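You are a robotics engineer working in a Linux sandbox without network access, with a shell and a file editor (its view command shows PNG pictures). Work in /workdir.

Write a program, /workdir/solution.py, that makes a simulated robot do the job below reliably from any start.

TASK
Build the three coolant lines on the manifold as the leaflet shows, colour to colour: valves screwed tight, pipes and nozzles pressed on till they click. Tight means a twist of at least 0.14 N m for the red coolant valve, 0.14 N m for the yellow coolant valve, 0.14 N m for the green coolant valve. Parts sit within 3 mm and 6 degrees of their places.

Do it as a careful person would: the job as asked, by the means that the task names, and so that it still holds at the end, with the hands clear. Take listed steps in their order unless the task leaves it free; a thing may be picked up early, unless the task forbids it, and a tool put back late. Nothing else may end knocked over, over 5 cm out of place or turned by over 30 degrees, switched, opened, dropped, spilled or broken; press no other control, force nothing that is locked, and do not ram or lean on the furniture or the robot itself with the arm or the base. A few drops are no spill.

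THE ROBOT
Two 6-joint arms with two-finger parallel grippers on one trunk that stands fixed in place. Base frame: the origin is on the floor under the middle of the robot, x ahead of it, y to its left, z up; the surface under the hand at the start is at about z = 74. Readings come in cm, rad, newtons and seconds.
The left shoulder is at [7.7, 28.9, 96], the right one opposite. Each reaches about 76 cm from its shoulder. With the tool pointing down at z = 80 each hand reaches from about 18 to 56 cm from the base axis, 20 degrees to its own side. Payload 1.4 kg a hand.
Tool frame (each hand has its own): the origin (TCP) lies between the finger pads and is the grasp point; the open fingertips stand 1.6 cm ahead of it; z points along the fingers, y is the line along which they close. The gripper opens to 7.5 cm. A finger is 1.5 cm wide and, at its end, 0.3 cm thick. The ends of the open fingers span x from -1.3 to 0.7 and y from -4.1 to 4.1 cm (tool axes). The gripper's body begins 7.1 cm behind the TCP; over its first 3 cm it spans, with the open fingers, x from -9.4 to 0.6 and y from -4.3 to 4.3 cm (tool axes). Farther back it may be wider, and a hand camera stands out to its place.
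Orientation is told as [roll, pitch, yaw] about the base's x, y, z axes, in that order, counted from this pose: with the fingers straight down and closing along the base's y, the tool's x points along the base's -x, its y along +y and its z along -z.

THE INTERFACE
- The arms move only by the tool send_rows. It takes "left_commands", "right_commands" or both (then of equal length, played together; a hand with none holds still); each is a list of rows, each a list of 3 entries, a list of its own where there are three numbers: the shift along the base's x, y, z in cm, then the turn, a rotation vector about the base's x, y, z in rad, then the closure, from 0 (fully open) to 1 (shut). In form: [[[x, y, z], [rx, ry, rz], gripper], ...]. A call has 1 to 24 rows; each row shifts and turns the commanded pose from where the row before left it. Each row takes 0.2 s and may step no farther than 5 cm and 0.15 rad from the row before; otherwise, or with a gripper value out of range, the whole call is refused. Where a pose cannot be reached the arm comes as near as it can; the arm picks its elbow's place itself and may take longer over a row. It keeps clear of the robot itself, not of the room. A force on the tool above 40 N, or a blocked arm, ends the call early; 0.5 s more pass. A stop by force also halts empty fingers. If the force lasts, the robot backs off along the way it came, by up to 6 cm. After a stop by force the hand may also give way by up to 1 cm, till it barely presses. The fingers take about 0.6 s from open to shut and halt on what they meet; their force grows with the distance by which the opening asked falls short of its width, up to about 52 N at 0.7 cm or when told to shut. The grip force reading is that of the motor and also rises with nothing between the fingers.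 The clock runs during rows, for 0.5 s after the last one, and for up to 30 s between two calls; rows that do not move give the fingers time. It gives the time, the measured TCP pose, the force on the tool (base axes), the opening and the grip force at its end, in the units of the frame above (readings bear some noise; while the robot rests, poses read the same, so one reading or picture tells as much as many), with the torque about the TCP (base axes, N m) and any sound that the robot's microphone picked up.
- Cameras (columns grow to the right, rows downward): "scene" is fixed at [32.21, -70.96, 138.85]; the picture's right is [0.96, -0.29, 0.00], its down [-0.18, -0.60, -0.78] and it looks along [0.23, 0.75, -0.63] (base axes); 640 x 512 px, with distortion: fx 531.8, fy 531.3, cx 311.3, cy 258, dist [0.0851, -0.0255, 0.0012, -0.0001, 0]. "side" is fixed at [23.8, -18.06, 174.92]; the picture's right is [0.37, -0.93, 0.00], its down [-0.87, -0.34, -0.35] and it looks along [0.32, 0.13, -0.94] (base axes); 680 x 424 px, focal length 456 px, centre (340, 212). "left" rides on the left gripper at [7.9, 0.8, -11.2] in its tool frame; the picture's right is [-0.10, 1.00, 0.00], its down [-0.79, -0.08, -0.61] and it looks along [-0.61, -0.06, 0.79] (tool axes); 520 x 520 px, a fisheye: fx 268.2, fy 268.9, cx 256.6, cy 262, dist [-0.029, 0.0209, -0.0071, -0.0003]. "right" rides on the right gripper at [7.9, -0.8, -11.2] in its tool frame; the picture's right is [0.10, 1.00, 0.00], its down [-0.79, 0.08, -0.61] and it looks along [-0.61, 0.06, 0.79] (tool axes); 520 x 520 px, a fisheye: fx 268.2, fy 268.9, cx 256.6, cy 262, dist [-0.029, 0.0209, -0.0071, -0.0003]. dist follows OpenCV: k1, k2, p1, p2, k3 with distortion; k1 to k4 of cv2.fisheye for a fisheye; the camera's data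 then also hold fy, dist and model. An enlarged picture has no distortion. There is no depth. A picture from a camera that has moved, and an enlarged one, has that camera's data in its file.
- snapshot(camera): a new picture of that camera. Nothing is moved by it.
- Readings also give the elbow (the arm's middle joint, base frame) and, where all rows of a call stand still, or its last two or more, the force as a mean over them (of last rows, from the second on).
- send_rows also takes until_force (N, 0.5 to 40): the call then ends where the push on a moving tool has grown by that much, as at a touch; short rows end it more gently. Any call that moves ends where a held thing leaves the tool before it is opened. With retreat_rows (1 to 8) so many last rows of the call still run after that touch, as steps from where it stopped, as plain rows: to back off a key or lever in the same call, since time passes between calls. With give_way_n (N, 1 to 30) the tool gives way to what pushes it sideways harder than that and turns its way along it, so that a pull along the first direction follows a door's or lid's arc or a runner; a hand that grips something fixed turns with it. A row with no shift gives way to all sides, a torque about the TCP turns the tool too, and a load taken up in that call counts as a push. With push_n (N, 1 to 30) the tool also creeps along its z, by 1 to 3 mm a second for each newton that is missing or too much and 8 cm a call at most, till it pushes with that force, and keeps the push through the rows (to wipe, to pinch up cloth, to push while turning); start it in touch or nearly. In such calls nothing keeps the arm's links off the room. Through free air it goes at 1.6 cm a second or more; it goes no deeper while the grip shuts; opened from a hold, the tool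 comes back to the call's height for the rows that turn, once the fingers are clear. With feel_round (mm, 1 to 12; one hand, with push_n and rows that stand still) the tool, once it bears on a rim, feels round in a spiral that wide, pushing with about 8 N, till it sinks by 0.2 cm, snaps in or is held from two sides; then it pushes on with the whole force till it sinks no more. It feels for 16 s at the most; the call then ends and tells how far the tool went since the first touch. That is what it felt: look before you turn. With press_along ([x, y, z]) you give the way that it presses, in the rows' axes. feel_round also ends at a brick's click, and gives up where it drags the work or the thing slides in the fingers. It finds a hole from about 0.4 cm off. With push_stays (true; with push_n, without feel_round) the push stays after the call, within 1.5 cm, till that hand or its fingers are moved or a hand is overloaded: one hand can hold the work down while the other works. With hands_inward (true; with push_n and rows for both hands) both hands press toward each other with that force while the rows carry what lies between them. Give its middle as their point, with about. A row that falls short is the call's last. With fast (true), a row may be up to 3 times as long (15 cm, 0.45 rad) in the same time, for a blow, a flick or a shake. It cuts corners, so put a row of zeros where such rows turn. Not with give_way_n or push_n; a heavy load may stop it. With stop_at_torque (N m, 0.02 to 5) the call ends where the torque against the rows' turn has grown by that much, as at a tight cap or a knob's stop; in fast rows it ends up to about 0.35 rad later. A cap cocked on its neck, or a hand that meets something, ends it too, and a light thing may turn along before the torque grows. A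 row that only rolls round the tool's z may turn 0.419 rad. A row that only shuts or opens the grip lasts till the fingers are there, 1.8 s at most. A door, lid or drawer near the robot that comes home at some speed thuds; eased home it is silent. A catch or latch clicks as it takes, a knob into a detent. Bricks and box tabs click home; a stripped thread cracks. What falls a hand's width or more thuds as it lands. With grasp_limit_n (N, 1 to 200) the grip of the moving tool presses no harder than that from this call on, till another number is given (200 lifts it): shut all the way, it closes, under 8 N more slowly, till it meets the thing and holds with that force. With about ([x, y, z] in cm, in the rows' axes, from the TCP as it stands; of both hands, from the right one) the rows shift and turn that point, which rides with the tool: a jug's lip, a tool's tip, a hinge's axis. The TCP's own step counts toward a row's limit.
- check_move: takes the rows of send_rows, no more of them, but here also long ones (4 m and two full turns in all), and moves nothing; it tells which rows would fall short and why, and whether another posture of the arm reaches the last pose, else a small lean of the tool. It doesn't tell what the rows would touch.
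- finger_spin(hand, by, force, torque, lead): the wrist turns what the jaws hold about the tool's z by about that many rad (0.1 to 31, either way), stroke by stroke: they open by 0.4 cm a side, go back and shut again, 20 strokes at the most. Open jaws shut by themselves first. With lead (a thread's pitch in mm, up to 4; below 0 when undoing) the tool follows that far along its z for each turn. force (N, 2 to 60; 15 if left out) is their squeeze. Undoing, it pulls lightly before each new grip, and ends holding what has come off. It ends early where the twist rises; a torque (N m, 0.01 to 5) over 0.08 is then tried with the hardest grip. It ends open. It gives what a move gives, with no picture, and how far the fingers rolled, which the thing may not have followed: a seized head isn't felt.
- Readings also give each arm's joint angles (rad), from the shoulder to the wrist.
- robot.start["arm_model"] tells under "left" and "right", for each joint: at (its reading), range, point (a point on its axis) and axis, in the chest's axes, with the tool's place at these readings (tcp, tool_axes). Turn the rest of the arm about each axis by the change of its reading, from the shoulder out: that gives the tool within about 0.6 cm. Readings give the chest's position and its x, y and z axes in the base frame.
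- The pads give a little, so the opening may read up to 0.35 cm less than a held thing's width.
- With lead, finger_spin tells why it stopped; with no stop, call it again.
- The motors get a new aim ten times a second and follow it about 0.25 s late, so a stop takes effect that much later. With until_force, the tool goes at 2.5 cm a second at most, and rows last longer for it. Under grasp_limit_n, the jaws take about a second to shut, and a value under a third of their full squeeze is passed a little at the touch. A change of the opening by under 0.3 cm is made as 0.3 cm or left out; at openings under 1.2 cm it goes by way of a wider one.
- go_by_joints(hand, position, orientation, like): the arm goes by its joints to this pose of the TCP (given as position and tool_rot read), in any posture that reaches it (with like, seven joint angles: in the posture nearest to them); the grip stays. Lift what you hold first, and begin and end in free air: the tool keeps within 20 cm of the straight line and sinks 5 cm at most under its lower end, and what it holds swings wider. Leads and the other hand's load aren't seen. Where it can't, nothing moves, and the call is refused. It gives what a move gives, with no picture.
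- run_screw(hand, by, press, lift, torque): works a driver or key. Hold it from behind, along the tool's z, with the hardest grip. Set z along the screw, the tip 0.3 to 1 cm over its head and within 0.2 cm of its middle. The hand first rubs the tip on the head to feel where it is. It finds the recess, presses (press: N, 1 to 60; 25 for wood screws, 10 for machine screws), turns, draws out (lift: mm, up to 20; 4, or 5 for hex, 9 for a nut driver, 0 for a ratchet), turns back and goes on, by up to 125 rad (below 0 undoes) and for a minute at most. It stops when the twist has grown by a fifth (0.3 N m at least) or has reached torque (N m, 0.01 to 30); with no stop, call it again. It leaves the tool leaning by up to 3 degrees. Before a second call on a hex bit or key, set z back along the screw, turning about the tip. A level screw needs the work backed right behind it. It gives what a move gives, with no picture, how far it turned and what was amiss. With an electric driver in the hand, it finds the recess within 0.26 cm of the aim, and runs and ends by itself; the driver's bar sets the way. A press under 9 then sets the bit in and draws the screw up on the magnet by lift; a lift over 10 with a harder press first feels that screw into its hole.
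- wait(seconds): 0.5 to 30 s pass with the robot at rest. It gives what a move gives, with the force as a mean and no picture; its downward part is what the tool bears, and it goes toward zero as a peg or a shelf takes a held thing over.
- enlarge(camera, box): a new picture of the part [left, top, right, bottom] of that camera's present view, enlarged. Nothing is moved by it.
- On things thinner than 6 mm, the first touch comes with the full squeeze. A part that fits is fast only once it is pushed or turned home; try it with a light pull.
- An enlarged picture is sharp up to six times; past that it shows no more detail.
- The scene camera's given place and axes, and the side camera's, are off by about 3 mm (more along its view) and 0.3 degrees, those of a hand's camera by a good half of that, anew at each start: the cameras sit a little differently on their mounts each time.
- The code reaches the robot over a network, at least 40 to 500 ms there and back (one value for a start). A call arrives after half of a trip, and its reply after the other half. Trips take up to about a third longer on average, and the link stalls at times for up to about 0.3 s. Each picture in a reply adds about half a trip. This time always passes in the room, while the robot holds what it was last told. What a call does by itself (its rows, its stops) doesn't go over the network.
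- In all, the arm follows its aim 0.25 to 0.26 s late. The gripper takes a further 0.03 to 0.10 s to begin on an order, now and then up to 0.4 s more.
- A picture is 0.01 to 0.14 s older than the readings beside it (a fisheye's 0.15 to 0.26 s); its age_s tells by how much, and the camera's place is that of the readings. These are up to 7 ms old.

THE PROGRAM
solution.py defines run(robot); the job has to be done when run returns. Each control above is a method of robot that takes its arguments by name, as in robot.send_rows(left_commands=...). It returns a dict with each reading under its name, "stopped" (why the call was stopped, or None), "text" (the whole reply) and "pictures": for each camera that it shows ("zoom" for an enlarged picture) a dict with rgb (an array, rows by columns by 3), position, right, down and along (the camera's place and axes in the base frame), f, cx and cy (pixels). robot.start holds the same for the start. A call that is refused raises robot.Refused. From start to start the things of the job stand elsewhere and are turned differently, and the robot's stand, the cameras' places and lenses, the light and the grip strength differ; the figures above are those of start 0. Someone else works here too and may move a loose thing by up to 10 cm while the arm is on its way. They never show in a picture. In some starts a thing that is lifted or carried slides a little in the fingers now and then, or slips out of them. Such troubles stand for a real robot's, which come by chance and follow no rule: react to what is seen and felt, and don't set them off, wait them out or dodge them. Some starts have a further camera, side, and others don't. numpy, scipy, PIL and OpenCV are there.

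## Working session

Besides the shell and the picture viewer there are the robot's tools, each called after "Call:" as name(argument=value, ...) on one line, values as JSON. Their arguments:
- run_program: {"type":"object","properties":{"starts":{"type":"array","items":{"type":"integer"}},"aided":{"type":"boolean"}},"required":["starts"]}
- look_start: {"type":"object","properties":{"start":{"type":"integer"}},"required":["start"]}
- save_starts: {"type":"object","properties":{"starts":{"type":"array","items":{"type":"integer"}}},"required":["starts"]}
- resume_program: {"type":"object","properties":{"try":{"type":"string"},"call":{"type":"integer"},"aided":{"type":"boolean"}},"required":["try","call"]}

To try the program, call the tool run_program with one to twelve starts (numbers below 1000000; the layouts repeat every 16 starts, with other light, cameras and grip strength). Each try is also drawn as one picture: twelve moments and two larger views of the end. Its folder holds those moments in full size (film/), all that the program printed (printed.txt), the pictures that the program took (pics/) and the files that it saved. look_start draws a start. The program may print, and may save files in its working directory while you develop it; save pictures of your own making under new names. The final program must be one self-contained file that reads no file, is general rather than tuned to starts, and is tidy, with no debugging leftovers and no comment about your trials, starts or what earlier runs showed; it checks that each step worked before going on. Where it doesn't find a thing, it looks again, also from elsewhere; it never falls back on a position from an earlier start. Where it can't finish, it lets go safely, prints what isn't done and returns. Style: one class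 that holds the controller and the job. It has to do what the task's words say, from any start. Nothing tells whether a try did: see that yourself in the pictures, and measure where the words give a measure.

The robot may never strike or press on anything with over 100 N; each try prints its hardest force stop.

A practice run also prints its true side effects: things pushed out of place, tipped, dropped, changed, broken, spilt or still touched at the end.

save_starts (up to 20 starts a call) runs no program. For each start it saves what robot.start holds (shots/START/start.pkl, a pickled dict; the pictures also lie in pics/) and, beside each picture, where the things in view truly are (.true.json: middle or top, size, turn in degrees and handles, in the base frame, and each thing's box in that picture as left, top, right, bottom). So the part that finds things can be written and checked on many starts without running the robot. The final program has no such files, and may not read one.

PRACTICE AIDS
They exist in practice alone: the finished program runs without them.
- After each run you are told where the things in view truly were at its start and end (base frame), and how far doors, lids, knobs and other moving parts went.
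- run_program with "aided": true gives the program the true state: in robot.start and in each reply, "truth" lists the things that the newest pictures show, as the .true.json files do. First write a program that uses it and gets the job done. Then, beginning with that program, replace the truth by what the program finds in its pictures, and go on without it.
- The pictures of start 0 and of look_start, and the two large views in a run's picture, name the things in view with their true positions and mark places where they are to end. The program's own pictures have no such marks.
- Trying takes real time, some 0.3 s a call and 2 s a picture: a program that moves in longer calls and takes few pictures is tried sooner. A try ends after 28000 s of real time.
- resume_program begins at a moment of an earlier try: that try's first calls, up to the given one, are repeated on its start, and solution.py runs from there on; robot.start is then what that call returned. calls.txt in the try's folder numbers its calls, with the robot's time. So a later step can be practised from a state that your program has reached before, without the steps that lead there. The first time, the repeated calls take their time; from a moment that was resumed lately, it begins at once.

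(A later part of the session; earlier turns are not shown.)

```bash
cd /workdir/dev; cat src/f_job.py
```

```text
# ---------------------------------------------------------------- the job

class CoolantLines:
    """Finds the things, steers both arms and builds the three lines."""

    def __init__(self, robot):
        self.robot = robot
        self.random = np.random.default_rng(1)
        self.bench = np.eye(4)
        self.leaflet = None
        self.lenses = {name: make_view(picture, given_pose(picture), name)
                       for name, picture in robot.start['pictures'].items()}
        self.parts = [Record(colour=colour, kind=kind, shape=shape, frame=None, holder=None, handy=False,
                             in_port=False, mounted=False, inspected=False, tried_by=None, moves=0, misses=0, score=0)
                      for (colour, kind), shape in SHAPES.items()]
        self.foreseen = []
        self.clicked = self.moving = False
        self.arms = {name: self.new_arm(name) for name in ('right', 'left')}
        self.fixed_cameras = [name for name in ('side', 'scene') if name in self.lenses]
        self.read(robot.start)

    def new_arm(self, name):
        start = self.robot.start
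        base = pose(place=np.array(start['arm_model'][name]['point'][0]) * [1, 1, 0] + start['chest position'] * Z)
        tool = self.tool_reading(start, name)
        return Record(name=name, base=base, root=base, command=tool, adrift=False, closure=0.0, held=None,
                      errors=new_errors(), mount=inverse(tool) @ self.lenses[name].frame, rest=None)

    # ------------------------------------------------------------ readings and moves

    @staticmethod
    def tool_reading(reply, name):
        rotation = Rotation.from_euler('xyz', reply[name + '_tool_rot']).as_matrix() @ np.diag([-1, 1, -1])
        return pose(rotation, reply[name + '_position'])

    def read(self, reply):
        for name, arm in self.arms.items():
            arm.aim, arm.motors = solve_joints(arm.base, np.array([arm.command, self.tool_reading(reply, name)]))
            arm.joints = arm.motors - PLAY * np.clip((arm.aim - arm.motors) / DEAD_BAND, -1, 1)
            arm.hand = hand_at(arm, arm.joints)
            arm.opening = reply[name + '_grip_width']
            force = reply.get(name + '_mean force', reply[name + '_contact_force'])
            arm.load = (np.array([force, reply[name + '_ft_torque']]) @ self.bench[:3, :3]).ravel()
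            if arm.held:
                arm.held.frame = arm.hand @ arm.grip
        self.clicked |= 'heard: snap' in reply.get('text', '')

    def send(self, arm, waypoints, **options):
        """Commands the arm through these joint angles. Tells whether the rows ran to their end."""
        aims, self.moving = self.rows_through(arm, waypoints), True
        for first in range(0, len(aims), 24):
            command, rows = arm.command, []
            for aim in aims[first:first + 24]:
                step = twist_between(command, chain(arm.base, aim).tool)
                step /= max(1, length(step[:3]) / 4.9, length(step[3:]) / 0.148)
                step = np.round(step / ROW_GRAIN) * ROW_GRAIN
                command = moved(command, step)
                rows.append([step[:3].tolist(), step[3:].tolist(), arm.closure])
            reply = self.robot.send_rows(**{arm.name + '_commands': rows}, **options)
            arm.command = command
            for each in self.arms.values():
                if reply['stopped'] or each is arm and 'out of reach' in reply['text']:
                    each.command, each.adrift = self.tool_reading(reply, each.name), True
            self.read(reply)
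            if arm.held and (arm.opening < 0.3 or 'left the tool' in str(reply['stopped'])):
                arm.held.frame = arm.held.holder = arm.held = None
                ensure(False, 'it slipped out of the fingers')
            if reply['stopped']:
                return False
        return True

    def anchor(self, arm):
        """Sets the commanded pose to a known one. It is lost when a call of either arm is cut short."""
        reply = self.robot.wait(seconds=0.5)
        command = self.tool_reading(reply, arm.name)
        place, attitude, joints = (reply[f'{arm.name}_{key}'] for key in ('position', 'tool_rot', 'joint angles'))
        with suppress(self.robot.Refused):
            reply = self.robot.go_by_joints(hand=arm.name, position=place, orientation=attitude, like=joints)
            arm.command, arm.adrift = command, False
        self.read(reply)

    @staticmethod
    def rows_through(arm, waypoints):
        """Joint angles from the present aim through the waypoints, in steps that a row may take."""
        aims, last = [], arm.aim
        for waypoint in waypoints:
            tools = chain(arm.base, np.linspace(last, waypoint, 41)).tool
            shifts = length(np.diff(tools[:, :3, 3], axis=0))
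            turns = length(np.diff(tools[:, :3, :3], axis=0).reshape(-1, 9)) / np.sqrt(2)
            run = np.r_[0, np.cumsum(np.maximum(shifts / 4.5, turns / 0.135) + 1e-6)]
            shares = np.interp(np.linspace(0, run[-1], 1 + int(np.ceil(run[-1]))), run, np.linspace(0, 1, 41))
            aims += list(last + np.outer(shares[1:], waypoint - last))
            last = waypoint
        return np.array(aims)

    def travel(self, arm, goal):
        """Takes the arm round the things to these joint angles. Tells whether it got there."""
        for _ in range(2):
            self.anchor(arm)
            route = self.route(arm, goal)
            if route is None:
                return False
            if self.send(arm, [*np.repeat(route, 2, 0), goal, goal]):
                return True
        return False

    def follow(self, arm, hands, force=np.zeros(3), free=False, **options):
        """Leads the hand through these poses, each joint's command being ahead by its friction and
        by what this force takes. A hand that is in free air is anchored first if need be."""
        if free and arm.adrift:
            self.anchor(arm)
        path = np.vstack([arm.joints, joints_for(arm, np.array(hands))])
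        lead, aims = np.clip(arm.aim - arm.joints, -2.5 * DEAD_BAND, 2.5 * DEAD_BAND), []
        for k in range(1, len(path)):
            way = path[min(k + 2, len(path) - 1)] - path[k - 1]
            turning = (np.abs(way) > 0.05 * DEG) & (way * lead < 0.5 * DEAD_BAND * np.abs(way))
            lead = np.where(turning, np.sign(way) * (0.8 * DEAD_BAND + PLAY), lead)
            aims.append(path[k] + lead)
        links = chain(arm.root, path[1:])
        aims = aims + lead_for(links, force, links.tool[:, :3, 3])
        return self.send(arm, np.clip(aims, LOWEST - [0, 0, 0.1, 0, 0, 0], HIGHEST), **options)

    def glide(self, arm, goal, step=1.5, **options):
        """Moves the hand straight to this pose, by this many cm a row."""
        twist = twist_between(arm.hand, goal)
        count = int(np.ceil(max(length(twist[:3]), 12 * length(twist[3:]), 1e-3) / step))
        return self.follow(arm, moved(arm.hand, np.outer(np.arange(1, count + 1) / count, twist)), **options)

    def settle(self, arm, goal, tolerance):
        """Brings the hand to this pose through free air."""
        for tries in range(8):
            self.glide(arm, goal, free=True)
            miss = twist_between(arm.hand, goal)
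            if max(length(miss[:3]), 10 * length(miss[3:])) < (tolerance if tries < 4 else 0.2 * tries - 0.4):
                return
        ensure(False, 'the hand does not get to it')

    def set_jaws(self, arm, opening, force=FULL_GRIP):
        arm.closure = float(np.clip(1 - opening / FULL_OPENING, 0, 1))
        self.send(arm, [arm.aim], grasp_limit_n=force)

    # ------------------------------------------------------------ free room

    def known_parts(self, *skipped):
        return [part for part in self.parts if part.frame is not None and not among(part, skipped)]

    @staticmethod
    def arm_balls(arm, joints, opening=None, hands=None):
        hands = hand_at(arm, joints) if hands is None else hands
        balls = [link_balls(chain(arm.root, joints)),
                 carry_balls(hands, hand_balls(arm.opening if opening is None else opening))]
        return np.concatenate(balls, -2)

    def room(self, arm, balls, *skipped, floor=True, now=False):
        """For each set of balls, the gap to the nearest thing, up to 3 cm. Thick links are less well
        known and keep farther from the parts. The other arm counts as parked, unless this is asked
        for travelling now; the robot's body then needs less margin."""
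        bulky = balls + [0, 0, 0, LINK_DOUBT] * (balls[..., 3:] > 3)
        gaps = [np.min(balls[..., 2] - balls[..., 3], -1) + 0.3] * floor + [gap_to_box(balls, *box) for box in FIXTURES]
        gaps += [gap_to_part(bulky, part) for part in self.known_parts(arm.held, *skipped) + self.foreseen]
        if self.leaflet is not None:
            box = carry(self.leaflet, corners(LEAFLET[0], [LEAFLET_DEPTH, *LEAFLET[2, 1:]]))
            gaps.append(gap_to(balls, partial(leaflet_distance, self.leaflet), box.min(0), box.max(0)))
        outer = carry_balls(self.bench, balls[..., 4 * floor:, :])
        gaps += [gap_to_box(outer, *box) + 1.4 * now for box in ROBOT_BOXES]
        for other in self.arms.values():
            if other is not arm:
                links = chain(other.root, other.joints if now or other.rest is None else other.rest)
                hull = np.vstack([link_balls(links), carry_balls(links.tool, HAND_HULL)])
                gaps.append(gap_to(balls, lambda points: np.min(cdist(points, hull[:, :3]) - hull[:, 3], 1),
                                   hull[:, :3].min(0) - 7, hull[:, :3].max(0) + 7))
        return np.min(gaps, axis=0)

    def arm_room(self, arm, joints):
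        """The gap round the arm and what it holds at each of these joint angles."""
        hands = hand_at(arm, joints)
        balls = self.arm_balls(arm, joints, hands=hands)
        if arm.held:
            balls = np.concatenate([balls, carry_balls(hands @ arm.grip, part_balls(arm.held))], -2)
        return self.room(arm, balls, now=True)

    def route(self, arm, goal):
        """Waypoints to the goal that keep clear of everything, or None. Branches grow from both
        ends, upward, backward and toward the shoulder, till two of them can be joined."""
        ends = np.array([arm.joints, goal])
        places, tight = chain(arm.root, ends).tool[:, :3, 3], self.arm_room(arm, ends) - 0.25

        def clear(start, end, margin):
            path = np.linspace(start, end, 2 + int(length((end - start) * REACHES)))
            away = length(chain(arm.root, path).tool[:, None, :3, 3] - places)
            needed = np.minimum(np.min(tight + 0.1 * margin * away, 1), margin)
            return (self.arm_room(arm, path) >= needed).all()

        trees = [[ends[:1]], [ends[1:]]]
        for count in range(500):
            own, others = trees[count % 2], trees[1 - count % 2]
            branch, margin = own[self.random.integers(len(own))], np.interp(count, (200, 400), (2.0, 1.2))
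            if count:
                hand, spread = chain(arm.root, branch[-1]).tool, self.random.uniform(0, min(0.2 + count / 50, 1))
                ways = np.array([Z, -hand[:3, 2], unit((arm.root - hand)[:3, 3] * [1, 1, 0])])
                via = solve_joints(arm.root, shifted(hand, 16 * spread * self.random.uniform(0, 1, 3) ** 2 @ ways))
                via = np.clip(via + self.random.normal(0, 0.25 * spread ** 2, 6), LOWEST + 0.1, HIGHEST - 0.1)
                if not clear(branch[-1], via, margin):
                    continue
                branch = np.vstack([branch, via])
                own.append(branch)
            for other in sorted(others, key=lambda other: length((other[-1] - branch[-1]) * REACHES))[:2]:
                if clear(branch[-1], other[-1], margin):
                    points = list(np.vstack([branch, other[::-1]] if count % 2 == 0 else [other, branch[::-1]]))
                    for k in range(len(points) - 2, 0, -1):
                        if clear(points[k - 1], points[k + 1], margin):
                            del points[k]
                    return points[1:]
        return None

    # ------------------------------------------------------------ looking

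    def lens(self, camera):
        """The camera's lens at its present pose."""
        lens = self.lenses[camera]
        if camera in self.arms:
            lens.frame = self.arms[camera].hand @ self.arms[camera].mount
        return lens

    def picture(self, camera, point=None, radius=7.0):
        """A new view, enlarged round the point if one is given; None if that is out of sight."""
        if self.moving:
            self.read(self.robot.wait(seconds=0.5))
        self.moving, lens = False, self.lens(camera)
        if point is None:
            picture = self.robot.snapshot(camera=camera)['pictures'][camera]
        else:
            centre, size = project(lens, point), np.array(lens.hidden.shape[::-1])
            if not in_sight(lens, centre):
                return None
            half = np.clip(radius * pixels_per_cm(lens, point), size.min() / 12, size.min() / 3) * size / size.min()
            centre = np.clip(centre, half, size - half)
            box = np.rint(np.r_[centre - half, centre + half]).astype(int).tolist()
            picture = self.robot.enlarge(camera=camera, box=box)['pictures']['zoom']
        view = make_view(picture, lens.frame, camera)
        view.leaflet = self.leaflet
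        self.mask_robot(view)
        return view

    def mask_robot(self, view):
        if view.camera not in self.arms:
            fill_ahead(view, view.hidden, carry(inverse(self.bench), corners((0, -42, 74), (16, 42, 89))))
        for arm in self.arms.values():
            balls = self.arm_balls(arm, arm.joints, hands=arm.hand)
            if view.camera == arm.name:
                balls = balls[-len(hand_balls(0)):-len(PALM)]
                fill_ahead(view, view.hidden, carry(arm.hand, PALM_FACE))
            mask_balls(view, balls)

    def printed_areas(self, view):
        """Where the view shows the parts' colours on other things: rings, labels, barb and leaflet."""
        layer = np.zeros_like(view.hidden)
        patches = [corners(*BARB)]
        for port in PORTS.values():
            patches += [port + circle(1.85), corners((-2, port[1] - 1.5, 2.6), (-2, port[1] + 1.5, 3.75))]
        if self.leaflet is not None:
            face = [np.linspace(a + 0.05 * (b - a), b, 12) for a, b in zip(np.linspace(*LEAFLET[:2], 12),
                                                                           np.linspace(*LEAFLET[:1:-1], 12))]
            patches.append(carry(self.leaflet, np.vstack(face)))
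        for points in patches:
            fill_ahead(view, layer, points)
        return grown(layer, 1)

    def measure(self, arm, views, bodies=(), freedoms=(), reach=0.5):
        """Fits the fixtures and these parts to the views and learns from it where the hand is."""
        links, pivot = chain(arm.root, arm.joints), arm.hand[:3, 3]
        spread = hand_spread(arm.errors, arm.joints, links) * 2 + spread_of(0.06, 0.15 * DEG)
        hand, own = Record(frame=arm.hand), [view for view in views if view.camera == arm.name]
        whole = freedom([hand] + own + [arm.held] * bool(arm.held), spread, pivot)
        slack = [freedom([view], spread_of(0.07, 0.04 * DEG), view.frame[:3, 3])
                 for view in views if view.camera != arm.name]
        doubt = np.sqrt(np.trace(spread[3:, 3:]))
        for rough in (doubt > 1.2 * DEG, True):
            if rough:
                twist = np.r_[0, 0, 0, rough_turn(own[0], self.known_parts(), np.clip(3 * doubt, 0.06, 0.16))]
                for thing in whole.things:
                    thing.frame = moved(thing.frame, twist, own[0].frame[:3, 3])
            adjust(views, [FIXED, *bodies], [whole, *freedoms, *slack], self.known_parts(), 1.0 if rough else reach)
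            if rough or own[0].share > 0.35 or FIXED.share > 0.6:
                break
        sure = own[0].share > 0.35 and (FIXED.found > 25 and FIXED.share > 0.4
                                        or any(body.share > 0.55 and not body.holder for body in bodies))
        if sure:
            information = np.linalg.inv(whole.left) - np.linalg.inv(spread)
            noise = np.linalg.inv(information + np.linalg.inv(spread_of(10, 1)))
            seen = noise @ np.linalg.solve(whole.left, twist_between(arm.hand, hand.frame))
            learn_error(arm.errors, arm.joints, links, twist_between(links.tool, arm.hand) + seen,
                        noise + spread_of(0.03, 0.05 * DEG))
        if arm.held:
            arm.grip = inverse(hand.frame) @ arm.held.frame
        arm.hand = hand_at(arm, arm.joints)
        if arm.held:
            arm.held.frame = arm.hand @ arm.grip
        return sure, hand.frame

    def find_bench(self):
        """Finds the manifold and fits the fixed cameras to it. Tells whether it was found."""
        views = [self.picture(camera) for camera in self.fixed_cameras]
        score, bench = max((find_ports(view, (45, 0), 55, TABLE_HEIGHT + PORT_HEIGHT, np.arange(-80, 81, 2) * DEG)
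                            for view in views), key=lambda result: result[0])
        if score < 0.1:
            return False
        self.place_robot(inverse(bench))
        for view in views:
            view.frame = self.lenses[view.camera].frame = inverse(bench) @ view.frame
        return True

    def fit_fixed_cameras(self):
        """Fits the fixed cameras, and the arms' bases along with them, to the fixtures."""
        views = [self.picture(camera) for camera in self.fixed_cameras]
        robot = Record(frame=inverse(self.bench))
        whole = freedom([robot] + views, spread_of([1, 1, 0.05], [1e-4, 1e-4, 2 * DEG]), np.zeros(3))
        mounts = [freedom([view], spread_of(0.4, 0.35 * DEG), view.frame[:3, 3]) for view in views]
        for view, mount in zip(views, mounts):
            mount.twist[3:] = rough_turn(view, [], 2.5 * DEG)
            view.frame = moved(view.frame, mount.twist)
        adjust(views, [FIXED], [whole] + mounts, [], 0.7)
        for view, mount in zip(views[:], mounts):
            self.lenses[view.camera].frame = view.frame
            close = self.close_views([view.camera], 2 * Z, 14)
            for things in (views, whole.things, mount.things):
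                things += close
        adjust(views, [FIXED], [whole] + mounts, [], 0.3)
        for view in views:
            self.lenses[view.camera].frame = view.frame
        self.place_robot(robot.frame)
        self.leaflet = find_leaflet(views[:len(mounts)])[1]

    def place_robot(self, frame):
        self.bench = inverse(frame)
        for arm in self.arms.values():
            arm.root = frame @ arm.base
            arm.hand = hand_at(arm, arm.joints)

    def park(self, arm):
        """Takes the arm to where it hides least of the table and is out of the other's way."""
        if arm.rest is None:
            outward = np.sign(arm.base[1, 3]) * np.arange(-30, 111, 10) * DEG
            choices = np.array([[azimuth, 0.05, 1.75, 1.25, 0, 0] for azimuth in outward])
            balls = self.arm_balls(arm, choices)
            table = np.array(list(product(range(-24, 22, 4), range(-44, 45, 4), [1])))
            costs = 3 * np.abs(outward) + 2 * np.maximum(45 - length(hand_at(arm, choices)[:, :2, 3]), 0)
            for camera in self.fixed_cameras:
                costs += [hidden_by(each, self.lenses[camera].frame[:3, 3], table).sum() for each in balls]
            arm.rest = choices[np.argmin(costs + 1000 * (self.room(arm, balls) < 2))]
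        for _ in range(3):
            if np.abs(arm.joints - arm.rest).max() < 0.1 or self.travel(arm, arm.rest):
                return
            self.glide(arm, shifted(arm.hand, 4 * Z))

    def take_turn(self, arm):
        """Gets the other arm out of this one's way."""
        ensure(not arm.held, 'the hand is not free')
        for other in self.arms.values():
            if other is not arm:
                self.park(other)

    def look_from(self, arm, point, distance=28.0, novelty=0.0):
        """Takes the hand's camera to a steep view of the point; with novelty, to a posture unlike
        those that it has been seen in. Tells whether it got there."""
        bearing = np.arctan2(*carry(inverse(arm.root), point)[1::-1])
        joints = self.random.uniform([bearing - 0.6, -0.3, 0.7, -0.6, -0.7, -1.6],
                                     [bearing + 0.6, 1.3, 2.3, 1.4, 0.7, 1.6], (6000, 6))
        hands = chain(arm.root, joints).tool
        eyes = hands @ arm.mount
        ways = point - eyes[:, :3, 3]
        costs = (4 * angle_between(ways, eyes[:, :3, 2] - 0.15 * eyes[:, :3, 1]) + 2 * angle_between(ways, -Z)
                 + np.abs(length(ways) - distance) / 8 + 0.3 * length(joints - arm.joints)
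                 + 9 * (hands[:, 2, 3] < 12))
        if novelty and len(arm.errors.joints):
            costs -= novelty * np.min(length((joints[:, None] - arm.errors.joints) * [2, 2, 2, 1.5, 1.5, 0.7]), 1)
        best = joints[np.argsort(costs)[:60]]
        return any(self.travel(arm, goal) for goal in best[self.arm_room(arm, best) > 2.5][:3])

    def calibrate(self, arm):
        """Looks at the manifold from several postures to learn where the hand truly is."""
        self.take_turn(arm)
        for _ in range(8):
            if len(arm.errors.joints) >= 3:
                return True
            if self.look_from(arm, self.random.uniform(-4, 4) * Y, 28, 1.5):
                self.measure(arm, [self.picture(arm.name)])
        return False

    def weigh_for(self, view, colour, others, border=0.1):
        """Weighs the view for this colour, leaving out prints and what the other parts account for."""
        unknown = self.printed_areas(view)
        for part in others:
            if part.colour == colour or part.frame[2, 2] > 0.8:
                unknown |= silhouette(view, part, border)
        weigh(view, colour, unknown)

    def loose_parts(self, colour):
        return [part for part in self.parts
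                if part.colour == colour and not (part.mounted or part.holder or part.in_port)]

    def recognise(self, views, point, wanted):
        """Names and places the loose parts that the views show near the point: the wanted ones,
        which are of one colour, and those of that colour that were last seen there. A part that
        was named in doubt elsewhere is placed here instead if it fits clearly better."""
        colour = wanted[0].colour
        kin = [part for part in self.loose_parts(colour) if part.frame is not None and not among(part, wanted)]
        loose = wanted + [part for part in kin if length(middle(part) - point) < 7]
        doubtful = [part for part in kin if part.score < 0.8 and not among(part, loose)]
        others, trials, tried = self.known_parts(*loose), [], []
        while loose:
            for view in views:
                self.weigh_for(view, colour, others)
            for view in views:
                for pixel in stains(view, 0.5):
                    spot = at_height(view, pixel, 1.5)
                    fresh = all(length(spot - other) > 0.3 for seen, other in tried if seen is view)
                    if fresh and length(spot - point) < 6:
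                        tried.append((view, spot))
                        trials += [(part, fitted(views, part, frame, others))
                                   for part in loose + doubtful for frame in likely_poses(view, part, pixel)]
            trials = [(part, trial) for part, trial in trials
                      if trial.score > (part.score + 0.1 if among(part, doubtful) else 0.55)]
            if not trials:
                break
            part, best = max(trials, key=lambda trial: trial[1].score)
            part.frame, part.score = best.frame, best.score
            others, loose = others + [best], [other for other in loose if other is not part]
            trials = [trial for trial in trials
                      if trial[0] is not part and gap_to_part(part_balls_at(trial[1]), best) > -0.5]

    def close_views(self, cameras, point, radius):
        return list(filter(None, [self.picture(camera, point, radius) for camera in cameras]))

    def missing(self, view, part):
        """Whether the part's place is unknown or the view shows that it is no longer there."""
        if part.frame is None:
            return True
        self.weigh_for(view, part.colour, self.known_parts(part))
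        return likeness(view, part)[0] < -0.15 and in_sight(view, project(view, middle(part)))

    def search(self, camera):
        """Seeks the missing parts: enlarges each patch of their colours in the camera's view that
        no known part accounts for."""
        view = self.picture(camera)
        if camera in self.arms:
            self.measure(self.arms[camera], [view])
        cameras = [camera] + [other for other in self.fixed_cameras if other != camera]
        self.search_upright(cameras, [(part, peg) for part in self.parts if part.kind == 'pipe' for peg in RACK_PEGS])
        self.search_upright(cameras, [(part, self.seat(part) + 0.3 * Z) for part in self.parts if self.due(part)])
        for colour in PORTS:
            visited = []
            for _ in range(6):
                wanted = [part for part in self.loose_parts(colour) if self.missing(view, part)]
                self.weigh_for(view, colour, self.known_parts(), 0.5)
                points = [at_height(view, pixel, 1.5) for pixel in stains(view, 0.4)]
                points = [point for point in points if all(length(point - other) > 3 for other in visited)]
                if not wanted or not points:
                    break
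                visited.append(points[0])
                self.recognise(self.close_views(cameras, points[0], 10), points[0], wanted)

    def search_upright(self, cameras, choices):
        """Tries pairs of a part and a spot that it may stand on, and places the unknown parts that
        do, the likeliest first."""
        choices = [(part, spot) for part, spot in choices if part.frame is None]
        views = choices and self.close_views(cameras, np.mean([spot for _, spot in choices], 0) + 4 * Z, 13)
        while views and choices:
            others, trials = self.known_parts(), []
            for part, spot in choices:
                for view in views:
                    self.weigh_for(view, part.colour, others)
                trials.append(fitted(views, part, pose(place=spot), others))
            best = int(np.argmax([trial.score for trial in trials]))
            if trials[best].score < 0.55:
                return
            part, taken = choices[best]
            part.frame, part.score = trials[best].frame, trials[best].score
            part.in_port = part.kind == 'valve'
            choices = [(other, spot) for other, spot in choices if other is not part and length(spot - taken) > 1]

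    def search_table(self):
        for camera in self.fixed_cameras:
            self.search(camera)

    def survey(self, wanted):
        """Seeks the wanted parts, by the fixed cameras and then by the hands'. Tells whether all
        are found."""
        for arm in self.arms.values():
            self.park(arm)
        self.search_table()
        for x, y in ((6, 12), (6, -12), (8, 34), (8, -34), (-16, 22), (-16, -22), (-12, 45), (-12, -45), (-18, 0)):
            if all(part.frame is not None for part in wanted):
                return True
            point = np.array([x, y, 0.0])
            arm = min(self.arms.values(), key=lambda arm: length(arm.root[:3, 3] - point))
            self.take_turn(arm)
            if self.look_from(arm, point, 34):
                self.search(arm.name)
        return all(part.frame is not None for part in wanted)

    def prepare(self):
        """Finds the manifold, with the arms swung aside if need be, then the hands and the parts."""
        for swings in range(4):
            if self.find_bench():
                break
            ensure(swings < 3, 'the manifold was not found')
            for arm in self.arms.values():
                self.send(arm, [arm.aim + np.sign(arm.base[1, 3]) * 0.75 * np.eye(6)[0]])
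        for arm in self.arms.values():
            self.park(arm)
        self.fit_fixed_cameras()
        self.search_table()
        for arm in self.arms.values():
            ensure(self.calibrate(arm), f'the {arm.name} camera does not find the manifold')
        self.survey(self.parts)
```

```bash
cd /workdir/dev; sed -n 1,395p src/g_job.py
```

```text
    # ------------------------------------------------------------ planning

    def part(self, colour, kind):
        return next(part for part in self.parts if (part.colour, part.kind) == (colour, kind))

    def support(self, part):
        """The part that this one is pressed on; None for a valve."""
        return self.part(part.colour, KINDS[KINDS.index(part.kind) - 1]) if part.kind != 'valve' else None

    def due(self, part):
        """Whether what the part goes on is ready for it."""
        return not part.mounted and (part.kind == 'valve' or self.support(part).mounted)

    def seat(self, part):
        """Where the part's foot belongs."""
        below = self.support(part)
        if below is None:
            return PORTS[part.colour] - THREAD_LENGTH * Z
        if not below.mounted:
            return self.seat(below) + (below.shape.length - SOCKET_DEPTH) * Z
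        return carry(below.frame, (below.shape.length - SOCKET_DEPTH) * Z)

    @contextmanager
    def foreseeing(self, part):
        """Counts the parts that come before this one as standing in their places already."""
        turn_of = list(SHAPES).index((part.colour, part.kind))
        self.foreseen = [placed(other, pose(place=self.seat(other)))
                         for other in self.parts[:turn_of] if not other.mounted]
        try:
            yield
        finally:
            self.foreseen = []

    def posture_costs(self, arm, hands, openings, *skipped):
        """For each pose of the hand, a cost that grows as joints near their limits, the arm nears
        things or the leaflet blocks its camera; infinite where it can't be."""
        costs = np.full(len(hands), np.inf)
        near = leeway(solve_joints(arm.root, hands)) > -0.15
        if near.any():
            joints = joints_for(arm, hands[near])
            free = leeway(joints)
            balls = self.arm_balls(arm, joints, np.broadcast_to(openings, len(hands))[near], hands[near])
            gaps = self.room(arm, balls, *skipped)
            costs[near] = np.where((free > 0.03) & (gaps > 0.15),
                                   5 * np.maximum(0.3 - free, 0) + 6 * np.maximum(0.55 - gaps, 0)
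                                   + 0.5 * np.maximum(1.2 - gaps, 0), np.inf)
            sightlines = carry(hands[near], np.linspace(arm.mount[:3, 3], 3 * Z, 8))
            costs[near] += 3 * (leaflet_distance(self.leaflet, sightlines).min(1) < 0)
        return costs

    def mounting_poses(self, arm, part, grip, width):
        """The part's seated poses, turned clockwise all round, and their costs with this grip. A
        pose costs more where there is no room to either side of it, or for the command to push."""
        seats = pose(spin(Z, np.arange(0, -360, -10) * DEG), self.seat(part))
        hands = seats @ grip
        joints = solve_joints(arm.root, hands)
        costs = np.maximum(*(self.posture_costs(arm, shifted(hands, rise * Z), width + 1.5, part) for rise in (0, 3.5)))
        costs += 0.25 * sum(np.minimum(np.roll(costs, steps), 2) for steps in (1, -1, -2))
        if part.kind != 'valve':
            pushing = joints + lead_for(chain(arm.root, joints), -PUSHES[1] * Z, seats[:, :3, 3])
            balls = carry_balls(chain(arm.base, pushing).tool, hand_balls(width))
            gaps = np.min([gap_to_box(balls, *box) for box in ROBOT_BOXES], 0)
            costs += np.clip(1.5 - gaps, 0, 3) + np.clip(-8 * leeway(pushing), 0, 2)
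        return seats, costs + 0.8 * np.abs(joints[:, 5])

    def mounting_costs(self, part):
        """For each arm, the stations and slants of the grips that it can mount the part with, and
        what they cost more than the best. An arm that has just failed at it costs more."""
        costs = {name: {} for name in self.arms}
        stations, slants = map(enumerate, MOUNTING_GRIPS[part.kind])
        for (name, arm), (i, station), (j, slant) in product(self.arms.items(), stations, slants):
            cost = self.mounting_poses(arm, part, grip_across(station, slant * DEG, 0.5, 0.0), 2.8)[1].min()
            if cost < np.inf:
                costs[name][station, slant] = cost + 0.25 * (i + j) + (name == part.tried_by)
        least = min((cost for each in costs.values() for cost in each.values()), default=0)
        return {name: {key: cost - least for key, cost in each.items()} for name, each in costs.items()}

    def plan_pick(self, arm, part, grips, near=None):
        """The best way for the arm to take the part with one of these grips, if there is any; given
        a pose of the hand, grips near it are preferred."""
        hands, plans = part.frame @ grips.poses, []
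        ways = -hands[:, :3, 2] if part.frame[2, 2] > 0.8 else np.tile(Z, (len(hands), 1))
        detours = 0 if near is None else length((hands - near).reshape(-1, 16) * np.tile([1, 1, 1, 0.2], 4))
        for spare, extra in ((1.8, 0), (0.9, 0.8)):
            openings = np.minimum(grips.widths + spare, FULL_OPENING)
            costs = grips.costs + extra + detours + self.posture_costs(arm, hands, openings)
            plans += [Record(arm=arm, hand=hands[i], way=ways[i], opening=openings[i], width=grips.widths[i],
                             doubt=grips.doubts[i], cost=costs[i]) for i in np.argsort(costs)[:40] if costs[i] < np.inf]
        for plan in sorted(plans, key=lambda plan: plan.cost):
            approach = shifted(plan.hand, np.outer((1, 2, 3.5, 5.5), plan.way))
            if (self.posture_costs(arm, approach, plan.opening).max() < np.inf
                    and self.posture_costs(arm, plan.hand[None], plan.width, part)[0] < np.inf):
                return plan
        return None

    def best_pick(self, part, grips_for, arms):
        """The best plan of any of these arms. It keeps the function that gives an arm's grips."""
        plans = [self.plan_pick(arm, part, grips_for(arm)) for arm in arms]
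        plan = min(filter(None, plans), key=lambda plan: plan.cost, default=None)
        if plan:
            plan.grips_for = grips_for
        return plan

    def plan_mounting_pick(self, part):
        with self.foreseeing(part):
            costs = self.mounting_costs(part)
            return self.best_pick(part, lambda arm: mounting_grips(part, costs[arm.name]),
                                  [arm for name, arm in self.arms.items() if costs[name]])

    def plan_moving_pick(self, part):
        return self.best_pick(part, lambda arm: moving_grips(part), self.arms.values())

    def drawing_ways(self, arm, part, stroke):
        """Level directions, and what the part gains in room and nearness if drawn this far in each."""
        ways = circle(1, 0, 24)
        shifts = ways[:, None] * np.linspace(0, stroke, stroke + 1)[:, None]
        trails = carry_balls(shifted(part.frame, shifts), part_balls(part))
        gaps = self.room(arm, trails, part, floor=False)
        far = np.maximum(length(trails[..., :2].mean(2) - arm.root[:2, 3]), 58)
        return ways, np.where(gaps.min(1) > np.minimum(gaps[:, 0], 0.3) - 0.15,
                              gaps[:, -1] - gaps[:, 0] + 2 * (far[:, 0] - far[:, -1]), 0)

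    def plan_drag(self, part):
        return self.best_pick(part, lambda arm: dragging_grips(part, arm, self.random),
                              [arm for arm in self.arms.values() if self.drawing_ways(arm, part, 4)[1].max() > 1])

    def plan_shift(self, part, plan):
        """The most useful shift over the table that the hand can make with the pinched part."""
        shifts, merits = [np.zeros(3)], [-np.inf]
        for stroke in (2, 4, 6, 9):
            for way, gain in zip(*self.drawing_ways(plan.arm, part, stroke)):
                if gain > 0:
                    path = np.vstack([np.linspace(way, stroke * way, stroke) + 0.3 * Z, stroke * way + 5 * Z])
                    costs = self.posture_costs(plan.arm, shifted(plan.hand, path), plan.opening, part)
                    shifts.append(stroke * way)
                    merits.append(gain - costs[-2] - 0.3 * costs.max())
        return shifts[np.argmax(merits)]

    def plan_rake(self, arm, part):
        """The best way to draw the part with the shut fingers to more room or within reach; it is
        taken to yield square to where they touch it. Fingers that only lie on it stop before their
        tips pass its top, where they would shoot it away."""
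        (compass, gains), centre = self.drawing_ways(arm, part, 4), middle(part)
        if gains.max() < 0.5:
            return None
        ways = compass[self.random.choice(np.argsort(-gains)[:7], 60000)]
        lean, aside, roll, behind, beside = self.random.uniform(
            [0, -0.9, -2, 0.5, -3], [1.35, 0.9, 2, 2 + part.shape.length / 2, 3], (len(ways), 5)).T
        tips = centre - ways * behind[:, None] + np.cross(Z, ways) * beside[:, None]
        rotations = leaning(arm, part, aside, lean, roll)
        hands = pose(rotations, tips + 3 * Z - rotations @ FINGERTIP)
        kept = np.flatnonzero(leeway(solve_joints(arm.root, shifted(hands, -1.5 * Z))) > 0)[:3000]
        if not len(kept):
            return None
        hands, ways = hands[kept], ways[kept]
        for _ in range(6):
            balls = carry_balls(hands, hand_balls(0))
            hands[:, 2, 3] -= np.minimum(gap_to_part(balls, part), np.min(balls[..., 2] - balls[..., 3], 1) - 0.3)
        balls = carry_balls(shifted(hands, 1.5 * ways), hand_balls(0))
        depths = balls[..., 3] - part_distance(part, balls[..., :3].reshape(-1, 3)).reshape(len(balls), -1)
        bites, touch = depths.max(1), balls[np.arange(len(balls)), depths.argmax(1), :3]
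        yields = np.argmin([part_distance(part, touch - bites[:, None] * ways + 0.3 * way) for way in compass], 0)
        overhangs = carry(hands, FINGERTIP) - centre
        strokes = np.clip(-1.6 * np.sum(overhangs * ways, 1) + 5 * (overhangs[:, 2] < 0.4), 0.5, 5)
        costs = (self.posture_costs(arm, hands, 0, part) + 1.2 * np.abs(np.cross(touch - centre, ways)[:, 2])
                 - (1 + 0.5 * gains[yields]) * strokes * np.sqrt(np.clip(bites, 0, 0.8)))
        for i in np.argsort(costs)[:60]:
            path = shifted(hands[i], np.array([2 * ways[i], 4 * ways[i], 2 * Z, 5 * Z]))
            if costs[i] < np.inf and bites[i] > 0.15 and self.posture_costs(arm, path, 0, part).max() < np.inf:
                return Record(arm=arm, hand=hands[i], way=ways[i], stroke=strokes[i], cost=costs[i])
        return None

    def free_places(self, arm, part):
        """Poses in which the part could lie on free table, and what each costs the arm that takes
        it from there to mount it; near the lines, its wrist would lack room."""
        radius = max(3.5, part.shape.length / 2)
        spots = np.array(list(product(range(-30, 19, 3), range(-45, 46, 3), [radius])))
        spots = spots[np.abs(length(spots[:, :2] - arm.root[:2, 3]) - 40) < 12]
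        gaps = self.room(arm, np.c_[spots, spots[:, 2]][:, None], floor=False)
        spots, gaps = spots[gaps > 1.2], gaps[gaps > 1.2]
        headings = lying(part, np.arange(0, 360, 15) * DEG)
        places = centred(part, headings, spots[:, None] * [1, 1, 0] + part.shape.height * Z).reshape(-1, 4, 4)
        costs = np.full(len(places), 12.0)
        for name, each in self.mounting_costs(part).items():
            for (station, slant), cost in each.items():
                joints = solve_joints(self.arms[name].root, places @ grip_across(station, slant * DEG, 0.5, 0.0))
                costs = np.minimum(costs, cost + 12 * np.maximum(0.45 - leeway(joints), 0) + 0.4 * np.abs(joints[:, 5]))
        crowding = 1.5 * (3 - gaps) + 0.12 * np.maximum(19 - box_distance(spots, *BAR), 0)
        return places, costs + np.repeat(crowding, len(headings))

    def plan_put_down(self, arm, height, steepening):
        """Poses of the hand that lay the held part this high over the table, best first. The hand
        is turned by this share of the way from laying the part flat to pointing straight down."""
        part, grip = arm.held, inverse(arm.grip)
        places, costs = self.free_places(arm, part)
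        vertices, hands, totals = np.vstack([solid for _, solid in part.shape.solids]), [], []
        for tilt in np.arange(-45, 46, 15) * DEG:
            rolled = places @ pose(spin(Z, tilt - np.arctan2(grip[1, 2], grip[0, 2])))
            way, down = grip[:3, 2], -rolled[0, 2, :3]
            twist = np.r_[0, 0, 0, steepening * angle_between(way, down) * unit(np.cross(way, down))]
            rolled = rolled @ moved(np.eye(4), twist, part.shape.length / 2 * Z)
            lever = rolled[0, 2, 1] * (part.kind == 'valve')
            hands.append(shifted(rolled, (height - carry(rolled[0], vertices)[:, 2].min()) * Z) @ grip)
            totals.append(costs + abs(tilt) + 2 * abs(lever) + 3 * (lever < -0.45))
        hands, totals = np.concatenate(hands), np.concatenate(totals)
        totals += 12 * np.maximum(0.35 - leeway(solve_joints(arm.root, hands)), 0)
        best = np.argsort(totals)[:600]
        totals = totals[best] + np.maximum(*(self.posture_costs(arm, shifted(hands[best], rise * Z), arm.opening + 1.5)
                                             for rise in (0.25, 5)))
        return hands[best[np.argsort(totals)[:np.sum(totals < np.inf)]]]

    # ------------------------------------------------------------ picking and putting down

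    def go_to(self, arm, hand):
        ensure(self.travel(arm, joints_for(arm, hand)), 'the arm found no free way')

    def check_place(self, arm, part):
        """Finds the part anew from close by. Gives how far it lies from where it was expected."""
        point, others, radius = middle(part), self.known_parts(part), part.shape.length / 2 + 3.5
        expected, fixed = part.frame, self.close_views(self.fixed_cameras, point, radius)
        self.measure(arm, [self.picture(arm.name)] + fixed, [part],
                     [freedom([part], spread_of([0.3, 0.3, 0.15], 4 * DEG), point)], 1.0)
        views = self.close_views([arm.name], point, radius) + fixed
        for view in views:
            self.weigh_for(view, part.colour, others)
        trial = max((fitted(views, part, frame, others) for frame in (expected, part.frame)),
                    key=lambda trial: trial.score)
        part.frame, part.score = None, 0.55
        if trial.score < 0.68 and trial.share < 0.7:
            self.recognise(views, point, [part])
            self.search_upright([arm.name] + self.fixed_cameras, [(part, expected[:3, 3])] * int(expected[2, 2] > 0.9))
        taken = any(other.colour == part.colour and gap_to_part(part_balls_at(trial), other) < -1
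                    for other in self.known_parts(part))
        if not taken and (trial.score > part.score - 0.05 or part.frame is None and trial.share > 0.6):
            part.frame, part.score = trial.frame, trial.score
        ensure(part.frame is not None, 'it is no longer where it was seen')
        return middle(part) - point

    def close_in(self, arm, hand, way, force):
        """Brings the open hand to this pose, from this side, and shuts it."""
        self.settle(arm, shifted(hand, 2.6 * way), 0.15)
        for height in (0.5, 0, 0):
            self.glide(arm, shifted(hand, height * way), 0.7)
        self.set_jaws(arm, 0, force)

    def grasp(self, part, plan, force):
        """Shuts the fingers on the part. The plan is made anew after each look; gives the last."""
        arm, grips_for = plan.arm, plan.grips_for
        self.take_turn(arm)
        self.set_jaws(arm, plan.opening)
        self.go_to(arm, shifted(plan.hand, 5.5 * plan.way))
        for height in (5.5, 3.0):
            self.glide(arm, shifted(plan.hand, height * plan.way), free=True)
            ensure(length(self.check_place(arm, part)) < 3, 'it has been moved')
            plan = self.plan_pick(arm, part, grips_for(arm), plan.hand)
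            ensure(plan, 'it can not be gripped as it lies')
            twist = twist_between(arm.hand, shifted(plan.hand, height * plan.way))
            if length(twist[3:]) > 0.3 or length(twist[:3]) > 2:
                self.go_to(arm, shifted(plan.hand, 5.5 * plan.way))
        self.set_jaws(arm, plan.opening)
        self.close_in(arm, plan.hand, plan.way, force)
        if not 0.4 < arm.opening < plan.width + plan.doubt + 1.1:
            self.set_jaws(arm, plan.opening)
            self.glide(arm, shifted(arm.hand, 5.5 * plan.way))
            ensure(False, 'the fingers missed it')
        return plan

    def pick(self, part, plan):
        """Takes the part and lifts it. Gives the arm."""
        arm, plan = plan.arm, self.grasp(part, plan, FULL_GRIP)
        arm.held, part.holder, arm.grip = part, arm.name, inverse(plan.hand) @ part.frame
        self.glide(arm, shifted(arm.hand, 4 * Z), 1.0)
        self.measure_grip(arm, 1.0)
        return arm

    def measure_grip(self, arm, doubt, support=None):
        """Measures how the part lies in the fingers, with this much (cm) doubt; if it isn't found
        so, it is sought as far as it may have slid. Tells whether it was seen well enough."""
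        part, results = arm.held, [(0.28, False, arm.grip)]
        point = middle(part) if part.kind != 'pipe' else carry(part.frame, 3 * Z)
        for sought in (False, True):
            views = [self.picture(arm.name)] + self.close_views([arm.name] + self.fixed_cameras, point, 7)
            if sought:
                frames, doubt = arm.hand @ SLIDES @ arm.grip, 1
                scores = -0.03 * length((SLIDES - np.eye(4)).reshape(-1, 16))
                for view in views[:1] + [view for view in views if view.camera != arm.name]:
                    view = shrunk(view, min(1, 10 / pixels_per_cm(view, point)))
                    self.weigh_for(view, part.colour, self.known_parts(part))
                    scores += [likeness(view, placed(part, frame))[0] for frame in frames]
                part.frame = frames[scores.argmax()]
            axes = block_diag(arm.hand[:3, :3], arm.hand[:3, :3])
            spread = axes @ spread_of(doubt * np.array([0.35, 0.2, 0.35]), doubt * np.array([4, 8, 4]) * DEG) @ axes.T
            freedoms = [freedom([part], spread, arm.hand[:3, 3])]
            if support is not None:
                freedoms.append(freedom([support], spread_of(0.02, 0.3 * DEG), support.frame[:3, 3]))
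            self.measure(arm, views, [part] + [support] * bool(support), freedoms, 0.3 + 0.4 * doubt)
            results.append((part.share, True, arm.grip))
            if part.share > 0.48:
                break
        _, seen, arm.grip = max(results, key=lambda result: result[0])
        part.frame = arm.hand @ arm.grip
        return seen

    def let_go(self, arm, way):
        """Opens the fingers and draws the hand back this way."""
        part, arm.held, part.holder = arm.held, None, None
        self.set_jaws(arm, arm.opening + 1.6)
        self.glide(arm, shifted(arm.hand, way), 1.0)

    def put_down(self, arm):
        """Lays the held part where it can best be taken for mounting."""
        for height, steepening in ((0.1, 0), (1.2, 0), (0.3, 0.25), (1.2, 0.5), (1.2, 1), (3, 1)):
            hands, costs = self.plan_put_down(arm, height, steepening)[:160:20], []
            for hand in hands:
                plan = self.plan_mounting_pick(placed(arm.held, shifted(hand, (0.1 - height) * Z) @ arm.grip))
                costs.append(plan.cost if plan else 9)
                if costs[-1] < 2:
                    break
            for hand in hands[np.argsort(costs, kind='stable')]:
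                if self.travel(arm, joints_for(arm, shifted(hand, 4 * Z))):
                    part = arm.held
                    self.glide(arm, shifted(hand, 0.7 * Z), 0.7, free=True)
                    self.glide(arm, hand, 0.7)
                    self.let_go(arm, 5 * Z)
                    part.frame = None if steepening else shifted(part.frame, (0.1 - height) * Z)
                    return
        ensure(False, 'no place was found to lay it')

    def drag(self, part, plan):
        """Pinches the part and draws it over the table."""
        plan = self.grasp(part, plan, LIGHT_GRIP)
        arm, shift = plan.arm, self.plan_shift(part, plan)
        self.glide(arm, shifted(plan.hand, shift + 0.3 * Z), 0.4)
        self.glide(arm, shifted(plan.hand, shift))
        self.set_jaws(arm, plan.opening)
        self.glide(arm, shifted(plan.hand, shift + 5 * Z), 1.0)
        part.frame = shifted(part.frame, shift)
        self.check_place(arm, part)

    def rake(self, part):
        """Draws the part a few cm over the table with the shut fingertips."""
        plan = min(filter(None, (self.plan_rake(arm, part) for arm in self.arms.values())),
                   key=lambda plan: plan.cost, default=None)
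        ensure(plan, 'no hand can get at it')
        arm = plan.arm
        self.take_turn(arm)
        self.set_jaws(arm, 0)
        self.go_to(arm, shifted(plan.hand, 5 * Z))
        self.glide(arm, shifted(plan.hand, 3 * Z), free=True)
        shift = self.check_place(arm, part)
        if length(shift) < 1:
            start = shifted(plan.hand, shift)
            self.settle(arm, shifted(start, 1.2 * Z), 0.2)
            self.glide(arm, start, 0.4)
            self.follow(arm, shifted(start, np.outer(np.r_[0, 0, 0:plan.stroke:0.3], plan.way)), force=-1.5 * Z)
            self.glide(arm, shifted(start, plan.stroke * plan.way + 5 * Z), 1.0)
            part.frame = shifted(part.frame, 0.6 * plan.stroke * plan.way)
            self.check_place(arm, part)

    # ------------------------------------------------------------ mounting

    def best_seats(self, arm):
        """The held part's best seated pose, and those that it can be turned on through from there."""
        seats, costs = self.mounting_poses(arm, arm.held, inverse(arm.grip), arm.opening)
        ensure(costs.min() < np.inf, 'it can not be mounted with this grip')
        order = np.roll(np.arange(len(seats)), -costs.argmin())
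        return seats[order[:np.argmax(costs[order] > costs.min() + 1.5)]]

    def check_grip(self, arm, seat, doubt):
        """Measures the grip anew and makes sure that the part can still be seated with it."""
        ensure(self.measure_grip(arm, doubt, self.support(arm.held)), 'it is not seen in the fingers')
        joints = joints_for(arm, seat @ inverse(arm.grip))
        ensure(leeway(joints) > 0 and self.room(arm, self.arm_balls(arm, joints), self.support(arm.held)) > -0.15
               and arm.grip[0, 3] / -arm.grip[0, 2] > 0.3, 'it has shifted in the fingers')

    def insert(self, arm, seat, mouth, rest):
        """Lowers the held part toward its seated pose, past the mouth (of the port or over the
        ball) at this height above it and down to where it comes to rest."""
        part = arm.held
        self.go_to(arm, shifted(seat, (mouth + 2.5) * Z) @ inverse(arm.grip))
        self.check_grip(arm, seat, 0.8)
        for _ in range(6):
            self.settle(arm, shifted(seat, (mouth + 1.0) * Z) @ inverse(arm.grip), 0.25)
            self.check_grip(arm, seat, 0.4)
            for _ in range(4):
                self.glide(arm, shifted(seat, (mouth + 0.5) * Z) @ inverse(arm.grip))
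                if length((part.frame - seat)[:2, 3]) < 0.1:
                    break
            self.glide(arm, shifted(seat, rest * Z) @ inverse(arm.grip), 0.3)
            self.glide(arm, shifted(seat, (rest - 0.2) * Z) @ inverse(arm.grip), 0.3)
            if (part.frame - seat)[2, 3] < mouth - 0.25:
                return
        ensure(False, 'it does not go into its place')
```

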